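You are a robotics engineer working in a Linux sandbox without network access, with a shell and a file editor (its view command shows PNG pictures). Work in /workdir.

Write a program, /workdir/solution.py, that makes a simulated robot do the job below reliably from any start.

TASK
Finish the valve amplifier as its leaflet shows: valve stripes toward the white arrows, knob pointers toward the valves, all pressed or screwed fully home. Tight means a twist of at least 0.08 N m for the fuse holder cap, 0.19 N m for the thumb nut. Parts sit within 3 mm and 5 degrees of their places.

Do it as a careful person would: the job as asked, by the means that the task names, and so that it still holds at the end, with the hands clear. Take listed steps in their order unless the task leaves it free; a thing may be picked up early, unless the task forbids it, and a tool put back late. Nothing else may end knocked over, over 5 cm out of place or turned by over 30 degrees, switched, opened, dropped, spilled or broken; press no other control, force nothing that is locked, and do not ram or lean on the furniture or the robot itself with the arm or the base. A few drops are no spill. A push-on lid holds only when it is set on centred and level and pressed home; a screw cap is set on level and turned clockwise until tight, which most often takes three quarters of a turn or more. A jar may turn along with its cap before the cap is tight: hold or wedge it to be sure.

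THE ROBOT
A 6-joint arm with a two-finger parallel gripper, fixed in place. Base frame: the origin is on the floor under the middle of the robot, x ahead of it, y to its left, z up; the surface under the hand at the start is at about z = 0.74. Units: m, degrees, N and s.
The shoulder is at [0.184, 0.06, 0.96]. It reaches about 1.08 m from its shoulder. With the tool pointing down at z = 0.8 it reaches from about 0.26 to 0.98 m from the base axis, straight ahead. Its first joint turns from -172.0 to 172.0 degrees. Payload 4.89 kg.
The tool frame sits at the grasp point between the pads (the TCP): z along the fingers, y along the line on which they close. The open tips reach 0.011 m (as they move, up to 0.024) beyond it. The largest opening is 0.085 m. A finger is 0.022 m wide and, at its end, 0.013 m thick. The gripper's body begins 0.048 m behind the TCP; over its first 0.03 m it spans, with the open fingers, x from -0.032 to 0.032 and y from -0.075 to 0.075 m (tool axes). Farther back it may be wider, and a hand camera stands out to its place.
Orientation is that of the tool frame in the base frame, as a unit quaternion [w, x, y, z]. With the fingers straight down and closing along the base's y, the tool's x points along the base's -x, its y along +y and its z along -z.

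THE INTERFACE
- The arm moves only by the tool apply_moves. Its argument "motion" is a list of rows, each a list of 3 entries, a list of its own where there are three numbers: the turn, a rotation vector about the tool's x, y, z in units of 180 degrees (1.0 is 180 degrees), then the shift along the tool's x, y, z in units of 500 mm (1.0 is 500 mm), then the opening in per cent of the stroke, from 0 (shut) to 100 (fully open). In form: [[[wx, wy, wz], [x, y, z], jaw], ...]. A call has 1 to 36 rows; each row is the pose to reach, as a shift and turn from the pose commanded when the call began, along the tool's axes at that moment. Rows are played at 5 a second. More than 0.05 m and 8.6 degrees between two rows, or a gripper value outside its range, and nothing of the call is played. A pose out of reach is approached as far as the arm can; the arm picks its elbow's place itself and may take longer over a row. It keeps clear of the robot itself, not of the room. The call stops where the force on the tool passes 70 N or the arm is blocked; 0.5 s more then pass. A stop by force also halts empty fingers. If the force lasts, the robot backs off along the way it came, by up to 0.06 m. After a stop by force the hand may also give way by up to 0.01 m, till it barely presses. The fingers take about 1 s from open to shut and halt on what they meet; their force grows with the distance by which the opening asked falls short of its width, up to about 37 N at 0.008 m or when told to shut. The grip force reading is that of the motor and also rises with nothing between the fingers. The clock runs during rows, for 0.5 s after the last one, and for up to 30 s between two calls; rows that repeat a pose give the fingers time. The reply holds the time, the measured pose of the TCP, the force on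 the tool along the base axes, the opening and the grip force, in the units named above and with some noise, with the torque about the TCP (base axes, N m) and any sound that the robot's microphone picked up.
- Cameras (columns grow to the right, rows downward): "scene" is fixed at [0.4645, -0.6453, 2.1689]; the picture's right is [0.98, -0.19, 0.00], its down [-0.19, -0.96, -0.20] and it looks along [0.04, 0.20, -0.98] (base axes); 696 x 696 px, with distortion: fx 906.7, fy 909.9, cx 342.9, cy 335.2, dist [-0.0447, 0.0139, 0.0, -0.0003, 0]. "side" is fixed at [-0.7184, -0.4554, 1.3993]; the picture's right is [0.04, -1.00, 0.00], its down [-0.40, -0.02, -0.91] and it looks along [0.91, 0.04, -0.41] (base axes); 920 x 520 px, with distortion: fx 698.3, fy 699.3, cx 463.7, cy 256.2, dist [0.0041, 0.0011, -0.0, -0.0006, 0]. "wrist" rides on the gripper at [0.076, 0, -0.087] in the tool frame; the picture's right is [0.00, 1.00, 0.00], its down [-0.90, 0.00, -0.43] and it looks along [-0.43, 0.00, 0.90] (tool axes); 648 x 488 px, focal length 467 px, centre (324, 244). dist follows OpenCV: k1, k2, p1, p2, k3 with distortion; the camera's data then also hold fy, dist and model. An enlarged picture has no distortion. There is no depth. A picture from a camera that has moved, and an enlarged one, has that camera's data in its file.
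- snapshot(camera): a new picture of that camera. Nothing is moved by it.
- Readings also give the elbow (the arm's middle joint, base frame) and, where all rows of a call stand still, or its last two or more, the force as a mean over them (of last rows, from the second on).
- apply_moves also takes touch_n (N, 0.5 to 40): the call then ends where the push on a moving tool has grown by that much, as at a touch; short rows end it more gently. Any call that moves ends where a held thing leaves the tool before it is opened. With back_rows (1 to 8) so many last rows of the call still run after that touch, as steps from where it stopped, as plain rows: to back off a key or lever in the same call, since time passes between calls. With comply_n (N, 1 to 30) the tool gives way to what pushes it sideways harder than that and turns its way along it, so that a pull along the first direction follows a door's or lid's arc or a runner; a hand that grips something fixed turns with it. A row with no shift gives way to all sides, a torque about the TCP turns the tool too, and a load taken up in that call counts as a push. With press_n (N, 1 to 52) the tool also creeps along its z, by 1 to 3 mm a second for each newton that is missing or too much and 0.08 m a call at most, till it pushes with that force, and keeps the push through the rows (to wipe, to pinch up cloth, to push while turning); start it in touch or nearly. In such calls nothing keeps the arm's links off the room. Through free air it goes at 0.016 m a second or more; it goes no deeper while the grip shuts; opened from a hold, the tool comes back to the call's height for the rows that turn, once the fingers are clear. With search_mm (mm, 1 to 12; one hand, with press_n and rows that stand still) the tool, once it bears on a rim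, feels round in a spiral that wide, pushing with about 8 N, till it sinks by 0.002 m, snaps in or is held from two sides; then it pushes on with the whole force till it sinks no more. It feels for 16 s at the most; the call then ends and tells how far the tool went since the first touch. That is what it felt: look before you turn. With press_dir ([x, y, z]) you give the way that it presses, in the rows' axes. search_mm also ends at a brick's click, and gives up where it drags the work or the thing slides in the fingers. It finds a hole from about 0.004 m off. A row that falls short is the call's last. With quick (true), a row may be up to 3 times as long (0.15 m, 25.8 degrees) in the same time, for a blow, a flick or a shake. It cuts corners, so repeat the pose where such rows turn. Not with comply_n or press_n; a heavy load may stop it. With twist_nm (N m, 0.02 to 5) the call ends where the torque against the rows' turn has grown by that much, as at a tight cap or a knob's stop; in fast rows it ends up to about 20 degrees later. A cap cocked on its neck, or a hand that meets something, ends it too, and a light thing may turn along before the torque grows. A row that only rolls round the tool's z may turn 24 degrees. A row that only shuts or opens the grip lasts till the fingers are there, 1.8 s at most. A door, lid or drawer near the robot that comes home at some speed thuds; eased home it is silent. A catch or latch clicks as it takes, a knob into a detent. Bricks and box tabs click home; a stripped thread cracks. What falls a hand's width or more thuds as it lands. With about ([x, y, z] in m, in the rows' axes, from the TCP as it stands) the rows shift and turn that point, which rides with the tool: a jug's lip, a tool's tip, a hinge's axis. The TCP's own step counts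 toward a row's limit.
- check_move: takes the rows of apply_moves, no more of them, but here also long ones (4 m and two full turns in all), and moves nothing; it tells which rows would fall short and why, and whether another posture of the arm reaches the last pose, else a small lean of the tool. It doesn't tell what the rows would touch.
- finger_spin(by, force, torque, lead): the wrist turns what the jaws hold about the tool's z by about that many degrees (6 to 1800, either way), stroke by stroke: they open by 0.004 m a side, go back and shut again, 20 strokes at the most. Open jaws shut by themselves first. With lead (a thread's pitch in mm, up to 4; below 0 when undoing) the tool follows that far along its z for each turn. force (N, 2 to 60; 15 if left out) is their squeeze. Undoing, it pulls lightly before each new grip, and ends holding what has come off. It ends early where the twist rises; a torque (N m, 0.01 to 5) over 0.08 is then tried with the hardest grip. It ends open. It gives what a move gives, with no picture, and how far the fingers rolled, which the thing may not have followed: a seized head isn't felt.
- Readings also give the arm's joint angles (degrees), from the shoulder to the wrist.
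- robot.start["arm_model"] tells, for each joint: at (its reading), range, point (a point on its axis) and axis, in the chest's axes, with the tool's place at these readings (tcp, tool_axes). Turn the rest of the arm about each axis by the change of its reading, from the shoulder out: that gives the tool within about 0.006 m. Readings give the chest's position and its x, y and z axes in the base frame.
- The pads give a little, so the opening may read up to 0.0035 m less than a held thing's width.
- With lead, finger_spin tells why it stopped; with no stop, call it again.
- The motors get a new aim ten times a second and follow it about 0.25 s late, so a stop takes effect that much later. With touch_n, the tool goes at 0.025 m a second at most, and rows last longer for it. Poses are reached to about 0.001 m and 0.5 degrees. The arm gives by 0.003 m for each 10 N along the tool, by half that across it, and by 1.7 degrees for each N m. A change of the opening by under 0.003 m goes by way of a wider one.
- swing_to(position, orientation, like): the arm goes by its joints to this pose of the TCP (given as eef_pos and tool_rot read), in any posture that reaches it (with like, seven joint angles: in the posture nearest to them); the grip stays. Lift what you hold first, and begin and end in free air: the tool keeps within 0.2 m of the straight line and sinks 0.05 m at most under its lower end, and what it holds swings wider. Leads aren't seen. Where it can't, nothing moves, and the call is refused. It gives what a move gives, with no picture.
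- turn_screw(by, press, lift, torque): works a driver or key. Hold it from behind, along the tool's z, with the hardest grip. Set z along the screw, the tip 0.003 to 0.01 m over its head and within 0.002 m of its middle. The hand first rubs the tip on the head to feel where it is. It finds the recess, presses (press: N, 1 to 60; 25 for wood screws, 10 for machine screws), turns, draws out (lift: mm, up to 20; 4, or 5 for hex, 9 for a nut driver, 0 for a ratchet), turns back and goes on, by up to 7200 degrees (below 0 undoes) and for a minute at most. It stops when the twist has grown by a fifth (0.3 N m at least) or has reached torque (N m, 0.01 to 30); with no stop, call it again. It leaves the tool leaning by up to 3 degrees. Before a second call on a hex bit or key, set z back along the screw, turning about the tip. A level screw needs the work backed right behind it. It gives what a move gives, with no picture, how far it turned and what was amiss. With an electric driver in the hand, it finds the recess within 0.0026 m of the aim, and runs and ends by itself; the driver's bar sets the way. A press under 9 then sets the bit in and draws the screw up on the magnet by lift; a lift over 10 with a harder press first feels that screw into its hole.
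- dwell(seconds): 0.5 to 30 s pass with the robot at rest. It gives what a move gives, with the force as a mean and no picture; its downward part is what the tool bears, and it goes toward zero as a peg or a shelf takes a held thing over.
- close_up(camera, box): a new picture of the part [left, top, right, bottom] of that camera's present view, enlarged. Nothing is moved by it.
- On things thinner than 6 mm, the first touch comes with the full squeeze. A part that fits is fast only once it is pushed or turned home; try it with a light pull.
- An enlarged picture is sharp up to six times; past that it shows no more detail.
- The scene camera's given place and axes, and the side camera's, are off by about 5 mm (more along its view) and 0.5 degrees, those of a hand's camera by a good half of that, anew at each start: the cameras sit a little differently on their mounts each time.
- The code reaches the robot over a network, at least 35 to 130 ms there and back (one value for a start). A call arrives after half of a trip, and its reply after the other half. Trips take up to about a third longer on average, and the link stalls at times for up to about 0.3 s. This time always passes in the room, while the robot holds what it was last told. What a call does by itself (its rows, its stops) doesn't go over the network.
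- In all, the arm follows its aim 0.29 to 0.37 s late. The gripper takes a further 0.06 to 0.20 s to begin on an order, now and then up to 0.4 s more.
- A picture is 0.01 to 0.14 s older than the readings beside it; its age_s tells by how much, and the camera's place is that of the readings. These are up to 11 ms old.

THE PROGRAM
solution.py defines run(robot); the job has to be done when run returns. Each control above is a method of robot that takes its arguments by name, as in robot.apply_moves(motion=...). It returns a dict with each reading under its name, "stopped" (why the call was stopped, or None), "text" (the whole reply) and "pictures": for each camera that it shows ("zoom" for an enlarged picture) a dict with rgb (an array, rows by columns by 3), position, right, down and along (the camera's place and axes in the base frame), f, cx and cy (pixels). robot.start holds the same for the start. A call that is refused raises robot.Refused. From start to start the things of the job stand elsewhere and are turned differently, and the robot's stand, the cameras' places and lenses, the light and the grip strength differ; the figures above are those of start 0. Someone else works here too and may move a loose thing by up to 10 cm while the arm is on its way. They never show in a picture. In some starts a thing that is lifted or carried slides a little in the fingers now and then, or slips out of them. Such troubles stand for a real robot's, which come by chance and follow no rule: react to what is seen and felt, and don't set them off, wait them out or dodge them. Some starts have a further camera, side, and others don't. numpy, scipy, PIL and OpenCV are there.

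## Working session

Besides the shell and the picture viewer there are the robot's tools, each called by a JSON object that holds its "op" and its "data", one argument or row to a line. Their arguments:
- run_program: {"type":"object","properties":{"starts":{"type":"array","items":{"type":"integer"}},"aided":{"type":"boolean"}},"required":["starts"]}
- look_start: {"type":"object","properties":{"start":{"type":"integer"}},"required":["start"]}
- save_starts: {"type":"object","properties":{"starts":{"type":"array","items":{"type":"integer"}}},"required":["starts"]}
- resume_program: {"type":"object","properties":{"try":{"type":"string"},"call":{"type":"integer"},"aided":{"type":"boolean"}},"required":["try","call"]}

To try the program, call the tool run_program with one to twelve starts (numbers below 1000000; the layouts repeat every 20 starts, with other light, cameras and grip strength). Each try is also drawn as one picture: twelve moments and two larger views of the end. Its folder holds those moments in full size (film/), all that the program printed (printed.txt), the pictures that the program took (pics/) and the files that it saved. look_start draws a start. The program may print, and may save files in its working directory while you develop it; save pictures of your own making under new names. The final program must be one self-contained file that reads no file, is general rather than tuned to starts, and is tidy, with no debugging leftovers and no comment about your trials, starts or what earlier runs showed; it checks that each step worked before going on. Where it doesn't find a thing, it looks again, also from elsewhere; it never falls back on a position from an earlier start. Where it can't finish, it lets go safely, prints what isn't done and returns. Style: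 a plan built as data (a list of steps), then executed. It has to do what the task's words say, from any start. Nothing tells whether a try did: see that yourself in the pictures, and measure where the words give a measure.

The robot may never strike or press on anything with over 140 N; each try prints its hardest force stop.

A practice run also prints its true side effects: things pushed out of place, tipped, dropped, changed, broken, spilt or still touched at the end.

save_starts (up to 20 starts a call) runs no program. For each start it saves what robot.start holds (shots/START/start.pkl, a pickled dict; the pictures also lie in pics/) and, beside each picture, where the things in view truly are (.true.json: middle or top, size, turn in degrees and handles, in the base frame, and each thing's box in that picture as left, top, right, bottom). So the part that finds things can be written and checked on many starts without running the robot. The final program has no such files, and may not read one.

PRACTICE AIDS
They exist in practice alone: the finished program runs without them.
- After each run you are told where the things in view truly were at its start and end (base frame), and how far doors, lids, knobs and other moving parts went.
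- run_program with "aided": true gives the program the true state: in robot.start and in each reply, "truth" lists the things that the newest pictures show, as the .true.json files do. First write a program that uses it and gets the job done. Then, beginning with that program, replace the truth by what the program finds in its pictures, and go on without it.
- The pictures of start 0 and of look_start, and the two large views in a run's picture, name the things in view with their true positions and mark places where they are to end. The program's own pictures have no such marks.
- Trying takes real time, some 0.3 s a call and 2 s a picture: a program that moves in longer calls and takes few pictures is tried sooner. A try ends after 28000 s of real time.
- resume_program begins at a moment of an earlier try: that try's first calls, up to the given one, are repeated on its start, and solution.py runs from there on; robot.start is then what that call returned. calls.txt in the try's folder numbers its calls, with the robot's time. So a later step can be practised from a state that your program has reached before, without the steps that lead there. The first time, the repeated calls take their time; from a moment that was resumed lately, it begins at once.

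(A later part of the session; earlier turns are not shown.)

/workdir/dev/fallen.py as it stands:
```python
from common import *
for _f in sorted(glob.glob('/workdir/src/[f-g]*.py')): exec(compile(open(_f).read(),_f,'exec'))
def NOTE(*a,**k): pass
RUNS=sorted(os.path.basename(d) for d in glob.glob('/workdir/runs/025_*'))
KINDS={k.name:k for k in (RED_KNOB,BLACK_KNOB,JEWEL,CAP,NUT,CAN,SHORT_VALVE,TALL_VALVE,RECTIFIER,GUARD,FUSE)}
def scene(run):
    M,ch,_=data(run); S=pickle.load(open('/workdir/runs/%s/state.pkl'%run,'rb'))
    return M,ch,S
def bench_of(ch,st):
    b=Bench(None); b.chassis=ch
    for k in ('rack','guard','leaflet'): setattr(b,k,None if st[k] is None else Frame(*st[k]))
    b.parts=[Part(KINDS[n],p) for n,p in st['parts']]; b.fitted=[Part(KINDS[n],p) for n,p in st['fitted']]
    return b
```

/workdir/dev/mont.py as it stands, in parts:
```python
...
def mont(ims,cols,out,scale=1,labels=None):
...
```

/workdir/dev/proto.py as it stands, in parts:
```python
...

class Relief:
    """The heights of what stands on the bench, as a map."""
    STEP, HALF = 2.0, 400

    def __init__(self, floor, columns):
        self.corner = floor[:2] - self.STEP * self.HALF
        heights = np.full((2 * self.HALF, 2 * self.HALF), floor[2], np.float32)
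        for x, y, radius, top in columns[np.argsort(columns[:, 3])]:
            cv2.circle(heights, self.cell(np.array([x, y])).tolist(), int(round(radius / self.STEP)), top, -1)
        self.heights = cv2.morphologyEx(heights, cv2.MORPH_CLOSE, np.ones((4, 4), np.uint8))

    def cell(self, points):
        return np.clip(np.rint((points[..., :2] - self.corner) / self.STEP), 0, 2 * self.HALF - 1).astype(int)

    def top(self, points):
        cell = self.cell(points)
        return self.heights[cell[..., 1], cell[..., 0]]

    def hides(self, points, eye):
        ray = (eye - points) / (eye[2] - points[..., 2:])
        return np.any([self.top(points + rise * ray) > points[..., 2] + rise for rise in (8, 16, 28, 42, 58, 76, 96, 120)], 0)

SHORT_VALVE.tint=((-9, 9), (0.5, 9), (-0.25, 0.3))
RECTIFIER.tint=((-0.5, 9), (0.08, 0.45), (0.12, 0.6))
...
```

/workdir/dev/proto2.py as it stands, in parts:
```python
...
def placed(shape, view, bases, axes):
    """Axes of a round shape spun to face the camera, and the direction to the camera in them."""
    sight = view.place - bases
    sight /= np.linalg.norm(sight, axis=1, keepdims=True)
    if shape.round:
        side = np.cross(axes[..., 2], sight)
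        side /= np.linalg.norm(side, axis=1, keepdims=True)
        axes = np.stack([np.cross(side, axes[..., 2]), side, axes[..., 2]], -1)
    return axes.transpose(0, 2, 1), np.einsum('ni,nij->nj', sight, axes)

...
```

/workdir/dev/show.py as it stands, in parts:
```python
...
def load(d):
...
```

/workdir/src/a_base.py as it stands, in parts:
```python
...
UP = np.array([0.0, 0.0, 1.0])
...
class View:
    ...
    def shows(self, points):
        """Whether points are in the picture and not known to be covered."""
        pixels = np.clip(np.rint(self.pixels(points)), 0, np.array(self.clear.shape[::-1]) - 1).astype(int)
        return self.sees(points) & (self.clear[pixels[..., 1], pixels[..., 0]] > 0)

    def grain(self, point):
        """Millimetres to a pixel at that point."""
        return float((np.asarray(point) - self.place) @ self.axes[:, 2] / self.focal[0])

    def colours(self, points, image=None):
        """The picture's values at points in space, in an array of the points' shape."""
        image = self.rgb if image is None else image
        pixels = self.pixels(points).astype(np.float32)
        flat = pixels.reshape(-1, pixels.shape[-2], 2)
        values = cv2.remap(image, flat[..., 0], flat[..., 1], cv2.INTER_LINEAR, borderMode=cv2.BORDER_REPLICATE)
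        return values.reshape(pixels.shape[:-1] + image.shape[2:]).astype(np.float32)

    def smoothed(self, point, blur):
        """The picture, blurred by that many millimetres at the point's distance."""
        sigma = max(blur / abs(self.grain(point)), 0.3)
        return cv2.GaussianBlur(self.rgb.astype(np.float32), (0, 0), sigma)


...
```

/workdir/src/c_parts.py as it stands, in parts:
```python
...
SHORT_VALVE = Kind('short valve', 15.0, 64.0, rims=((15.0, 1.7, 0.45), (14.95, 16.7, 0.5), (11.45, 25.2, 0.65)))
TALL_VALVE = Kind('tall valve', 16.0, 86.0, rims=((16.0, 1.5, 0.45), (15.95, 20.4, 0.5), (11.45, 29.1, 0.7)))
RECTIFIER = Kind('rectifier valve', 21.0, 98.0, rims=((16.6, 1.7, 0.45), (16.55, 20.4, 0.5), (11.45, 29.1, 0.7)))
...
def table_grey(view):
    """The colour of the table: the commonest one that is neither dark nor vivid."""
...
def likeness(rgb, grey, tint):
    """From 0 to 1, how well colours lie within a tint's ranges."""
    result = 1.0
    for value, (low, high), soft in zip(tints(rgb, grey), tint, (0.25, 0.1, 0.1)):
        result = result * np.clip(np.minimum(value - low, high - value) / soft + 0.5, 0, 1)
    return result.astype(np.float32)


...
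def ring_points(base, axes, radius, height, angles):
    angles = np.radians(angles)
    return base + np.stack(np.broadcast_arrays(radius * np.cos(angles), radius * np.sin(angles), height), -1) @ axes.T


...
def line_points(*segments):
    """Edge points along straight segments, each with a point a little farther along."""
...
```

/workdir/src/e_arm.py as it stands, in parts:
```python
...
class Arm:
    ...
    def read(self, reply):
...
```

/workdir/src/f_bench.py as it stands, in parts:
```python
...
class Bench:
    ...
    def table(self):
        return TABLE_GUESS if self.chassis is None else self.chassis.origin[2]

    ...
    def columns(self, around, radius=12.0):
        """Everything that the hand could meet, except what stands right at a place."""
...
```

View /tmp/d.png

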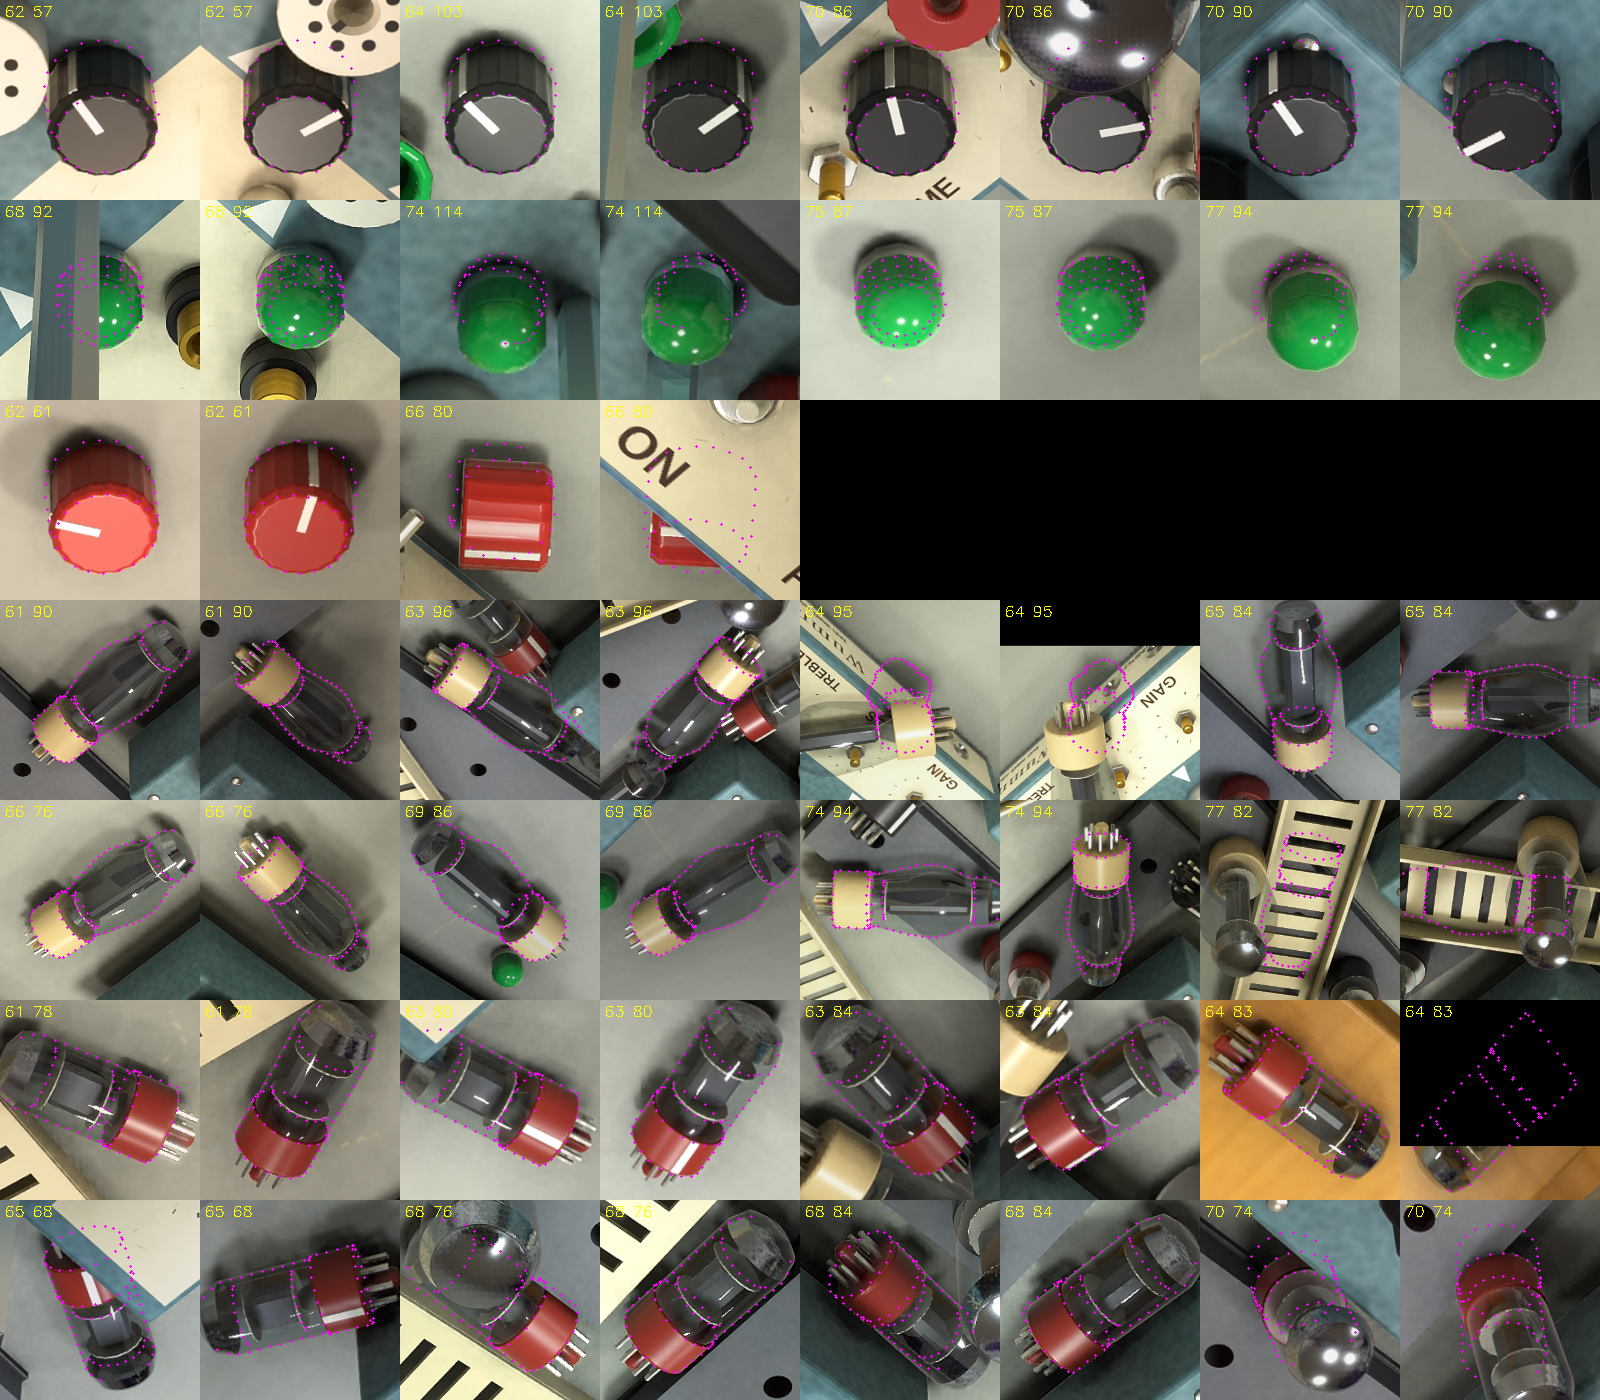

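```bash
cd /workdir; cat > src/d_stray.py <<'E'


# ---------------------------------------------------------------- finding a part that has fallen

class Relief:
    """The heights of upright columns (x, y, radius, top) as a map around a place on the table."""

    STEP, CELLS = 2.0, 800

    def __init__(self, middle, columns):
        self.corner = middle[:2] - self.STEP * self.CELLS / 2
        heights = np.full((self.CELLS, self.CELLS), middle[2], np.float32)
        for column in columns[np.argsort(columns[:, 3])]:
            cv2.circle(heights, self.cell(column).tolist(), int(round(column[2] / self.STEP)), column[3], -1)
        self.heights = cv2.morphologyEx(heights, cv2.MORPH_CLOSE, np.ones((5, 5), np.uint8))
        self.widened = {}

    def cell(self, points):
        return np.clip(np.rint((points[..., :2] - self.corner) / self.STEP), 0, self.CELLS - 1).astype(int)

    def top(self, points, radius=0.0):
        """The greatest height within that distance of each point."""
        if radius not in self.widened:
            size = 2 * int(radius / self.STEP) + 1
            self.widened[radius] = cv2.dilate(self.heights, cv2.getStructuringElement(cv2.MORPH_ELLIPSE, (size, size)))
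        cell = self.cell(points)
        return self.widened[radius][cell[..., 1], cell[..., 0]]

    def hides(self, points, eye):
        ray = (eye - points) / (eye[2] - points[..., 2:])
        return np.any([self.top(points + rise * ray) > points[..., 2] + rise for rise in np.geomspace(6, 150, 14)], 0)

    def shade(self, view, middle):
        """Marks what is hidden around a point as unseen."""
        rows, cols = np.indices(view.clear.shape)[:, ::4, ::4]
        rays = np.dstack([(np.dstack([cols, rows]) - view.centre) / view.focal, np.ones(rows.shape)]) @ view.axes.T
        hidden = self.hides(view.place + rays * (middle[2] - view.place[2]) / np.minimum(rays[..., 2:], -0.1), view.place)
        view.clear &= cv2.resize((~hidden).astype(np.uint8), view.clear.shape[::-1])


class Shape:
    """The edges of a body in its own frame, and points of it that have its colour.

    Each edge point has a second point along its edge and the normals of two faces. A crease shows where
    either face does; a `smooth` point shows only on the silhouette. A round body is spun to face each camera.
    """

    def __init__(self, points, onward, normals, smooth, tinted, is_round):
        self.points, self.tangents, self.normals, self.smooth = points, onward - points, normals, smooth
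        self.tinted, self.is_round = np.reshape(tinted, (-1, 3)), is_round
        self.middle = (points.min(0) + points.max(0)) / 2
        self.size = np.ptp(points, axis=0).max()

    def toward(self, view, bases, axes):
        """For each pose: the axes to be used in a view, as rows, and how well each edge point shows."""
        sight = view.place - bases
        sight /= np.linalg.norm(sight, axis=1, keepdims=True)
        if self.is_round:
            side = np.cross(axes[..., 2], sight)
            side /= np.linalg.norm(side, axis=1, keepdims=True)
            axes = np.stack([np.cross(side, axes[..., 2]), side, axes[..., 2]], -1)
        first, second = np.einsum('ni,nij->nj', sight, axes) @ self.normals.transpose(1, 2, 0)
        return axes.transpose(0, 2, 1), np.clip(np.where(self.smooth, 1.5 - 7 * abs(first), 6 * np.maximum(first, second)), 0, 1)


def turned_shape(profile, bands, tinted):
    """A round body from its profile of (radius, height), bottom to top, and further rings that show on its side."""
    profile = np.array(profile, float)
    steps = np.diff(profile, axis=0)
    faces = steps[:, ::-1] * [1, -1] / np.linalg.norm(steps, axis=1, keepdims=True)
    rings = [(ring, (1, 0), (1, 0), False) for ring in bands]
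    for ring, before, after in zip(profile, np.vstack([faces[:1], faces]), np.vstack([faces, faces[-1:]])):
        smooth = 0.85 < before @ after < 0.9999
        rings.append((ring, (before + after) / 2 if smooth else before, after, smooth))
    pieces, angles = [], np.arange(9.0, 360.0, 18.0)
    for ring, first, second, smooth in rings:
        points, onward, first, second = (ring_points(0.0, np.eye(3), *pair, angles + turn)
                                         for pair, turn in ((ring, 0), (ring, 1), (first, 0), (second, 0)))
        pieces.append((points, onward, np.stack([first, second], 1), [smooth] * len(points)))
    for low, high, face in zip(profile, profile[1:], faces):
        for side in (-1, 1) if face[0] > 0.5 else ():
            points, onward = line_points(np.array([(0, *low), (0, *high)]) * [1, side, 1])
            pieces.append((points, onward, np.tile([0, side * face[0], face[1]], (len(points), 2, 1)), [True] * len(points)))
    return Shape(*(np.concatenate(part) for part in zip(*pieces)), np.outer(tinted, UP), True)


KNOB_SHAPE = turned_shape(((3.4, 0), (11.9, 0), (11.7, 17), (10.3, 19), (0.1, 19))[:4], (), (5, 10, 14))
SHAPES = {}


def edge_map(view, middle, blur):
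    """For each pixel the direction of its edge, as the cosine and sine of twice the angle, and whether it is seen."""
    logs = np.log(view.smoothed(middle, blur) + 10.0)
    dx, dy = (cv2.Sobel(logs, cv2.CV_32F, *axis, scale=blur / view.grain(middle) / 8) for axis in ((1, 0), (0, 1)))
    xx, yy, xy = (dx * dx).mean(2), (dy * dy).mean(2), (dx * dy).mean(2)
    power = xx + yy + 0.05 ** 2
    return np.dstack([(xx - yy) / power, 2 * xy / power, np.ones_like(power)]) * view.clear[..., None]


def rate_poses(shape, views, edge_maps, tint_maps, middles, axes):
    """How well the pictures bear out each pose: up to 1 for the edges, less a share for the wrong colour."""
    bases = middles - axes @ shape.middle
    gain, count, wrong = 0.0, 0.0, 0.0
    for view, edges, tint in zip(views, edge_maps, tint_maps):
        turn, shown = shape.toward(view, bases, axes)
        local = (middles.mean(0) - view.place) @ view.axes
        dx, dy = np.moveaxis(shape.tangents @ (turn @ (view.axes[:, :2] - np.outer(view.axes[:, 2], local[:2] / local[2]))), -1, 0)
        pixels = view.pixels(bases[:, None] + shape.points @ turn).astype(np.float32)
        cos, sin, seen = np.moveaxis(cv2.remap(edges, pixels, None, cv2.INTER_LINEAR), -1, 0)
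        gain += (shown * (cos * (dy * dy - dx * dx) - 2 * sin * dx * dy) / (dx * dx + dy * dy + 1e-12)).sum(1)
        count += (shown * (0.2 + 0.6 * seen)).sum(1) + 0.1 * len(shape.points)
        if len(shape.tinted):
            wrong += view.colours(bases[:, None] + shape.tinted @ turn, tint).mean(1)
    return gain / count - 0.3 * wrong / len(views)


def fit_pose(views, kind, around):
    """The pose of a part whose coloured portion is near a place: its score, its base and its axes."""
    shape, rng, count = SHAPES[kind], np.random.default_rng(0), 10000
    tint_maps = [(1 - likeness(view.smoothed(around, 1.0), view.grey, kind.tint)) * view.clear for view in views]
    tilts = np.where(rng.random(count) < 0.5, rng.normal(90, 6, count), rng.uniform(0, 180, count))
    axes = Rotation.from_euler('ZY', np.c_[rng.uniform(0, 360, count), tilts], degrees=True).as_matrix()
    offset = shape.middle - shape.tinted.mean(0) if len(shape.tinted) else UP * rng.normal(0, 0.25 * shape.size, (count, 1))
    middles = around + rng.normal(0, 6, (count, 3)) + (axes @ offset[..., None])[..., 0]
    for blur, keep, rounds in ((2.5, 40, 5), (1.2, 12, 8), (0.5, 3, 12)):
        edge_maps = [edge_map(view, around, blur) for view in views]
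        best = []
        for i in np.argsort(-rate_poses(shape, views, edge_maps, tint_maps, middles, axes))[:1500]:
            gaps = np.linalg.norm(middles[best] - middles[i], axis=1) + shape.size / 2 * np.linalg.norm(axes[best, :, 2] - axes[i, :, 2], axis=1)
            if len(best) < keep and (gaps > 2 * blur).all():
                best.append(i)
        middles, axes = np.tile(middles[best], (2, 1)), np.vstack([axes[best], axes[best] * [1, -1, -1]])
        for k in range(rounds):
            spread = np.linspace(0, 2 * blur * 0.82 ** k, 24)[:, None, None]
            shifts, turns = spread * rng.normal(size=(2, 24, len(middles), 3))
            tried = (middles + shifts).reshape(-1, 3)
            turned = Rotation.from_rotvec(turns.reshape(-1, 3) / (0.4 * shape.size)).as_matrix() @ np.tile(axes, (24, 1, 1))
            scores = rate_poses(shape, views, edge_maps, tint_maps, tried, turned).reshape(24, -1)
            picks = scores.argmax(0) * len(middles) + np.arange(len(middles))
            middles, axes, scores = tried[picks], turned[picks], scores.max(0)
    i = np.argmax(scores)
    RIVAL[0] = max([s for s, a in zip(scores, axes) if a[:, 2] @ axes[i, :, 2] < 0.8], default=0)
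    return scores[i], middles[i] - axes[i] @ shape.middle, axes[i]
E
cd dev; python3 - <<'E'
s=open('proto.py').read()
i=s.index('class Relief'); j=s.index('SHORT_VALVE.tint')
open('proto.py','w').write(s[:i]+s[j:])
E
cat > proto3.py <<'E'
from proto import *
RIVAL=[0]
PROFILES={
 'knob': ([(3.4,0),(11.9,0),(11.7,17),(10.6,19),(10.3,19)],[],(5,10,14)),
 'lamp jewel': ([(7.0,0),(9.6,0),(9.6,12),(8.8,15),(7,17.6),(4,19.4),(0.5,20)],[(9.7,4),(9.7,8)],(10,13,16)),
 'fuse holder cap': ([(7.2,0),(10.8,0),(10.8,28),(9.7,29),(9.4,29)],[],(7,14,22)),
 'thumb nut': ([(3.25,0),(7,0),(7,5),(12.65,5),(12.65,14.8),(3.25,14.8)],[],(7,10,13)),
 'shield can': ([(18,0),(19,0),(19,84),(8,84)],[],()),
 'short valve': ([(9,1),(15,1),(15,17),(13.8,17),(13.8,55),(12,60),(8,63),(0.5,64)],[(11.45,25.2),(11.45,46)],(5,9,13)),
 'tall valve': ([(9,1),(16,1),(16,20.5),(15.5,20.5),(15.5,77),(13.5,82),(9,85),(0.5,86)],[(11.45,29.1),(11.45,68)],(5,10,15)),
 'rectifier valve': ([(9,1),(16.6,1),(16.6,20.5),(15,20.5),(21,50),(21,62),(14,80),(14,90),(12,94.5),(8,97),(0.5,98)],[(11.45,29.1),(11.45,80)],(5,10,15)),
}
def build():
    for n,k in KINDS.items():
        p=PROFILES.get('knob' if 'knob' in n else n)
        if p: SHAPES[k]=turned_shape(*p)
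build()
def overlay(view, kind, base, axes, size=240):
    shape=SHAPES[kind]; turn,shown=shape.toward(view,base[None],axes[None]); shown=shown[0]>0.5
    P=view.pixels(base+shape.points@turn[0]); c=view.pixels(base+axes@shape.middle); r=0.62*max(shape.size,30)/view.grain(base)
    k=size/2/r; A=np.array([[k,0,size/2-k*c[0]],[0,k,size/2-k*c[1]]]); im=cv2.warpAffine((view.rgb*(0.6+0.4*view.clear[...,None])).astype(np.uint8),A,(size,size),flags=cv2.INTER_AREA if k<1 else cv2.INTER_CUBIC)
    for p in P[shown]: cv2.circle(im,tuple(np.rint(A@np.r_[p,1]).astype(int).tolist()),1,(255,0,255),-1)
    return im[...,::-1].copy()
CENTRE={SHORT_VALVE:25.5,TALL_VALVE:36.5,RECTIFIER:42.5}
def samples():
    C={(r,n):(k,p) for f in '01' for r,n,k,p in pickle.load(open('/tmp/cand%s.pkl'%f,'rb'))}
    out=[]
    for run in RUNS:
        M,ch,S=scene(run); b=bench_of(ch,S['last']); relief=Relief(ch.origin,b.columns(np.zeros(3))); grey=table_grey(M[10]['view'])
        for t,n in S['things']:
            k,p=C[run,n]
            if p is None: continue
            V=[M[n+j]['view'] for j in range(4)]
            for v in V: relief.shade(v,p); v.grey=grey
            out.append((run[-2:],n,k,p,t,V,M[-1]['bias']))
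    return out
if __name__=='__main__':
    if len(sys.argv)==1: pickle.dump(samples(),open('/tmp/samples.pkl','wb')); sys.exit()
    Z=[s for s in pickle.load(open('/tmp/samples.pkl','rb')) if KINDS[s[2]] in SHAPES and any(w in s[2] for w in sys.argv[2:])]
    ims=[];names=[];fits={};line=''
    for run,n,k,p,t,V,bias in sorted(Z,key=lambda s:s[2]):
        kind=KINDS[k]; t0=time.time()
        score,base,axes=fit_pose(V,kind,p)
        err=base+axes[:,2]*CENTRE.get(kind,kind.height/2)-1000*np.array(t['centre'])+bias*[1,1,0]; tilt=np.degrees(np.arccos(axes[2,2]))
        bad=np.linalg.norm(err)>3 or abs(tilt-t['tilt'])>5
        if bad: print(run,n,k[:9],'%.2f/%.2f'%(score,RIVAL[0]),err,'tilt %d/%d'%(tilt,t['tilt']),'BAD',flush=True)
        else: fits[run,n]=(base,axes); line+='%s %.2f/%.2f e%.1f t%+d | '%(k[:5],score,RIVAL[0],np.linalg.norm(err),tilt-t['tilt'])
        if bad or os.environ.get('ALL'):
            for v in (V[0],V[2]): ims.append(overlay(v,kind,base,axes,200)); names.append('%s %d'%(run,n))
    print(line,'%.1fs'%(time.time()-t0)); pickle.dump(fits,open('/tmp/fits_%s.pkl'%sys.argv[1],'wb'))
    if ims: mont(ims[:48],8,'/tmp/%s.png'%sys.argv[1],1.0,names)
E
python3 proto3.py; export OMP_NUM_THREADS=1; (python3 proto3.py a knob jewel cap nut > /tmp/p0.txt 2>&1 & python3 proto3.py b valve can > /tmp/p1.txt 2>&1; wait); cat /tmp/p0.txt /tmp/p1.txt
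```

```text
Traceback (most recent call last):
  File "/workdir/dev/proto3.py", line 43, in <module>
    score,base,axes=fit_pose(V,kind,p)
                    ~~~~~~~~^^^^^^^^^^
  File "/workdir/src/d_stray.py", line 142, in fit_pose
    RIVAL[0] = max([s for s, a in zip(scores, axes) if a[:, 2] @ axes[i, :, 2] < 0.8], default=0)
    ^^^^^
NameError: name 'RIVAL' is not defined
Traceback (most recent call last):
  File "/workdir/dev/proto3.py", line 43, in <module>
    score,base,axes=fit_pose(V,kind,p)
                    ~~~~~~~~^^^^^^^^^^
  File "/workdir/src/d_stray.py", line 142, in fit_pose
    RIVAL[0] = max([s for s, a in zip(scores, axes) if a[:, 2] @ axes[i, :, 2] < 0.8], default=0)
    ^^^^^
NameError: name 'RIVAL' is not defined
```

```bash
cd /workdir; ls; wc -l src/*.py dev/*.py; cat build.sh final.sh
```

```text
__pycache__
build.sh
dev
final.sh
pics
runs
shots
solution.py
src
start0
   148 src/a_base.py
    85 src/b_chassis.py
   372 src/c_parts.py
    67 src/d_room.py
   143 src/d_stray.py
   230 src/e_arm.py
   222 src/f_bench.py
   482 src/g_job.py
    61 src/h_plan.py
    50 dev/ba0.py
    12 dev/common.py
    46 dev/dbg.py
     8 dev/drops.py
     7 dev/ed.py
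    13 dev/fallen.py
    26 dev/lib0.py
    81 dev/lib1.py
    15 dev/mont.py
    19 dev/moved.py
    76 dev/proto.py
   132 dev/proto2.py
    51 dev/proto3.py
    26 dev/rims.py
    18 dev/show.py
    11 dev/slides.py
    15 dev/t_bias.py
    12 dev/t_cal.py
    23 dev/t_cap.py
    16 dev/t_grey.py
    20 dev/t_grey2.py
    17 dev/t_hand.py
    21 dev/t_hold.py
    16 dev/t_kind.py
    28 dev/t_leaf.py
    13 dev/t_leaf2.py
    16 dev/t_leaf3.py
    16 dev/t_mark.py
    31 dev/t_nut.py
    11 dev/t_room.py
    15 dev/t_side.py
    10 dev/t_spot.py
    31 dev/tri1.py
    19 dev/tri2.py
    32 dev/vis0.py
    41 dev/x_all.py
    44 dev/x_drop.py
    58 dev/x_fall.py
    46 dev/x_gdrop.py
     6 dev/x_plain.py
    20 dev/x_probe.py
    10 dev/x_pull.py
    15 dev/x_push.py
    78 dev/x_screw.py
    54 dev/x_seat.py
    47 dev/x_survey.py
  3182 total
#!/bin/bash
cd /workdir; cat src/*.py "$@" > solution.py; python3 -m py_compile solution.py && python3 -m pyflakes solution.py 2>/dev/null | grep -v "imported but\|redefinition" | head
#!/bin/bash
# builds the final, hook-free solution.py
cd /workdir
cat src/*.py | grep -v '^ *NOTE(' | sed 's/ or FORCE(kind)//' > solution.py
python3 -m py_compile solution.py && (python3 -m pyflakes solution.py 2>/dev/null; grep -n "NOTE\|FORCE" solution.py; wc -l solution.py)
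```

```bash
cd /workdir; cat src/a_base.py src/b_chassis.py
```

```text
"""Assembles the valve amplifier as its leaflet shows.

Lengths are in millimetres and angles in degrees. The chassis frame has its origin on the table
under the middle socket, x along the row of sockets (left to right) and y toward the back.
A heading is the direction in which the hand camera looks while the fingers point down.
"""
import cv2
import numpy as np
from scipy import ndimage
from scipy.optimize import least_squares
from scipy.spatial.transform import Rotation

UP = np.array([0.0, 0.0, 1.0])
TABLE_GUESS = 740.0

DECK = 62.0
SOCKET_TOP = 76.0
SOCKETS = [(52.0 * k, 0.0) for k in range(-2, 3)]
SHAFTS = [(-130.0 + 52.0 * k, -57.0) for k in range(4)]
LAMP = (82.0, -57.0)
HOLDER = (135.0, -57.0)
POSTS = [(-150.0, 0.0), (150.0, 0.0)]
POST_SHOULDER = 186.0
POST_TOP = 203.0


class Trouble(Exception):
    """A step did not work."""


# ---------------------------------------------------------------- geometry

def wrap(angle):
    return (angle + 180.0) % 360.0 - 180.0


def rot_z(angle):
    c, s = np.cos(np.radians(angle)), np.sin(np.radians(angle))
    return np.array([[c, -s, 0.0], [s, c, 0.0], [0.0, 0.0, 1.0]])


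def direction(angle):
    return rot_z(angle)[:, 0]


def bearing(vector):
    return float(np.degrees(np.arctan2(vector[1], vector[0])))


def pointing_down(heading, lean=0.0):
    """Tool axes for a heading; a positive lean turns the camera toward looking straight down."""
    return rot_z(heading) @ np.diag([-1.0, 1.0, -1.0]) @ Rotation.from_euler('y', lean, degrees=True).as_matrix()


def at_height(point, z):
    return np.array([point[0], point[1], z], float)


def apart(a, b):
    return float(np.hypot(a[0] - b[0], a[1] - b[1]))


class Frame:
    """An upright frame: an origin and a turn about the vertical."""

    def __init__(self, origin, yaw):
        self.origin, self.yaw = np.array(origin, float), float(yaw)
        self.axes = rot_z(yaw)

    def world(self, x, y, z=0.0):
        return self.origin + np.stack(np.broadcast_arrays(x, y, z), -1) @ self.axes.T

    def local(self, points):
        return (np.asarray(points) - self.origin) @ self.axes


class View:
    """A picture with its camera. `mount` corrects the camera's given place (shift, then turn)."""

    def __init__(self, picture, mount=np.zeros(6)):
        self.picture = picture
        self.rgb = np.ascontiguousarray(picture['rgb'])
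        u, _, v = np.linalg.svd(np.array([picture['right'], picture['down'], picture['along']]).T)
        self.given_axes = u @ v
        self.given_place = 1000.0 * np.array(picture['position'])
        self.focal = np.array([picture['f'], picture.get('fy') or picture['f']])
        self.centre = np.array([picture['cx'], picture['cy']]) - 0.5
        self.dist = picture.get('dist')
        self.clear = np.ones(self.rgb.shape[:2], np.uint8)
        self.remount(mount)

    def remount(self, mount):
        self.place = self.given_place + self.given_axes @ mount[:3]
        self.axes = self.given_axes @ Rotation.from_rotvec(mount[3:6], degrees=True).as_matrix()

    def pixels(self, points):
        local = (np.asarray(points) - self.place) @ self.axes
        flat = local[..., :2] / np.maximum(local[..., 2:], 1e-3)
        if self.dist is not None:
            k1, k2, p1, p2, k3 = self.dist
            x, y = flat[..., 0], flat[..., 1]
            r = np.minimum(x * x + y * y, 1.0)
            gain = 1 + r * (k1 + r * (k2 + r * k3))
            flat = np.stack([x * gain + 2 * p1 * x * y + p2 * (r + 2 * x * x),
                             y * gain + p1 * (r + 2 * y * y) + 2 * p2 * x * y], -1)
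        return flat * self.focal + self.centre

    def sees(self, points, margin=0.0):
        size = np.array(self.rgb.shape[1::-1]) - 1
        pixels = self.pixels(points)
        return ((pixels >= margin) & (pixels <= size - margin)).all(-1)

    def shows(self, points):
        """Whether points are in the picture and not known to be covered."""
        pixels = np.clip(np.rint(self.pixels(points)), 0, np.array(self.clear.shape[::-1]) - 1).astype(int)
        return self.sees(points) & (self.clear[pixels[..., 1], pixels[..., 0]] > 0)

    def grain(self, point):
        """Millimetres to a pixel at that point."""
        return float((np.asarray(point) - self.place) @ self.axes[:, 2] / self.focal[0])

    def colours(self, points, image=None):
        """The picture's values at points in space, in an array of the points' shape."""
        image = self.rgb if image is None else image
        pixels = self.pixels(points).astype(np.float32)
        flat = pixels.reshape(-1, pixels.shape[-2], 2)
        values = cv2.remap(image, flat[..., 0], flat[..., 1], cv2.INTER_LINEAR, borderMode=cv2.BORDER_REPLICATE)
        return values.reshape(pixels.shape[:-1] + image.shape[2:]).astype(np.float32)

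    def smoothed(self, point, blur):
        """The picture, blurred by that many millimetres at the point's distance."""
        sigma = max(blur / abs(self.grain(point)), 0.3)
        return cv2.GaussianBlur(self.rgb.astype(np.float32), (0, 0), sigma)


def grid(half_x, half_y, step):
    nx, ny = int(round(half_x / step)), int(round(half_y / step))
    return np.meshgrid(np.arange(-nx, nx + 1) * step, np.arange(-ny, ny + 1) * step)


def peak(scores):
    """The highest score of a map and its place (column, row) from the map's middle, between cells."""
    row, col = np.unravel_index(np.argmax(scores), scores.shape)
    place = np.array([col - (scores.shape[1] - 1) / 2, row - (scores.shape[0] - 1) / 2])
    for k, line, i in ((0, scores[row], col), (1, scores[:, col], row)):
        if 0 < i < len(line) - 1:
            place[k] += 0.5 * (line[i + 1] - line[i - 1]) / max(2 * line[i] - line[i - 1] - line[i + 1], 1e-9)
    return float(scores[row, col]), place


# ---------------------------------------------------------------- finding the chassis

PIN_HOLES = 8.67 * np.array([direction(22.5 + 45.0 * k) for k in range(8)])


def deck_pattern(x, y):
    """The bare chassis from above."""
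    image = np.empty(x.shape + (3,), np.float32)
    image[:] = (130, 135, 125)
    image[(abs(x) < 180) & (y > -89) & (y < 101)] = (55, 95, 110)
    image[(abs(x) < 170) & (y > -87) & (y < -35)] = (225, 215, 175)
    image[(y > 49) & (y < 101) & (((x > -150) & (x < -50)) | ((x > 45) & (x < 150)))] = (25, 25, 25)
    for sx, sy in SOCKETS:
        image[np.hypot(x - sx, y - sy) < 16] = (205, 205, 195)
    return cv2.GaussianBlur(image, (0, 0), 0.8)


def spot_chassis(view):
    """How well the chassis is matched anywhere on the table, and its rough frame."""
    step, level = 5.0, TABLE_GUESS + DECK + 5
    middle = view.place + view.axes[:, 2] * (level - view.place[2]) / view.axes[2, 2]
    image = view.smoothed(middle, 2.5)
    pattern = deck_pattern(*grid(190, 110, step))
    x, y = grid(750, 750, step)

    def match(yaw):
        frame = Frame(middle, yaw)
        points = frame.world(x, y)
        plan = view.colours(points, image)
        seen = view.sees(points)
        plan[~seen] = np.median(plan[seen], 0)
        plan += np.random.default_rng(0).normal(0, 3, plan.shape).astype(np.float32)
        score, place = peak(cv2.matchTemplate(plan, pattern, cv2.TM_CCOEFF_NORMED))
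        return score, yaw, frame.world(*(place * step), TABLE_GUESS - level)

    _, yaw, _ = max((match(yaw) for yaw in range(0, 360, 8)), key=lambda m: m[0])
    score, yaw, origin = max((match(yaw + turn) for turn in range(-5, 6)), key=lambda m: m[0])
    return score, Frame(origin, wrap(yaw))


def pin_holes(view, chassis, reach):
    """Pin holes of the empty sockets: their places on the chassis and in the picture."""
    step = 0.25
    x, y = grid(13, 13, step)
    pattern = np.ones(x.shape, np.float32)
    for hole in PIN_HOLES:
        pattern -= np.clip((1.4 - np.hypot(x - hole[0], y - hole[1])) / 0.5 + 0.5, 0, 1)
    ring = ((np.hypot(x, y) > 6.5) & (np.hypot(x, y) < 13)).astype(np.float32)
    wide_x, wide_y = grid(13 + reach, 13 + reach, step)
    near_x, near_y = grid(2.5, 2.5, step)
    near = np.hypot(near_x, near_y)
    places, pixels = [], []
    for sx, sy in SOCKETS:
        if not view.sees(chassis.world(sx + x[::104, ::104], sy + y[::104, ::104], SOCKET_TOP)).all():
            continue
        grey = view.colours(chassis.world(sx + wide_x, sy + wide_y, SOCKET_TOP)).mean(2)
        score, place = peak(np.nan_to_num(cv2.matchTemplate(grey, pattern, cv2.TM_CCOEFF_NORMED, mask=ring), posinf=0))
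        if score < 0.62:
            continue
        for hole in PIN_HOLES:
            spot = np.array([sx, sy]) + place * step + hole[:2]
            for _ in range(3):
                patch = view.colours(chassis.world(spot[0] + near_x, spot[1] + near_y, SOCKET_TOP)).mean(2)
                light, dark = np.median(patch[(near > 2.0) & (near < 2.5)]), patch[near < 0.8].min()
                weight = np.clip((light - patch) / max(light - dark, 1.0) - 0.3, 0, 0.4) * (near < 2.25) + 1e-9
                spot += np.array([(weight * near_x).sum(), (weight * near_y).sum()]) / weight.sum()
            places.append((sx + hole[0], sy + hole[1], SOCKET_TOP))
            pixels.append(view.pixels(chassis.world(*spot, SOCKET_TOP)))
    return np.reshape(places, (-1, 3)), np.reshape(pixels, (-1, 2))


def adjust(views, sightings, chassis):
    """The chassis frame and the camera's mount that fit all sightings, and the misfit in millimetres."""
    def misfit(values):
        frame, errors = Frame(values[6:9], values[9]), []
        for view, (places, pixels) in zip(views, sightings):
            view.remount(values[:6])
            errors.append(((view.pixels(frame.world(*places.T)) - pixels) * view.grain(chassis.origin)).ravel())
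        return np.concatenate(errors + [values[:3] * 0.05, values[3:6] * 0.5, [(values[8] - TABLE_GUESS) * 0.02]])

    fit = least_squares(misfit, np.r_[np.zeros(6), chassis.origin, chassis.yaw], x_scale='jac', loss='soft_l1', f_scale=0.3)
    error = float(np.sqrt(np.mean(misfit(fit.x) ** 2)))
    return Frame(fit.x[6:9], fit.x[9]), fit.x[:6], error
```

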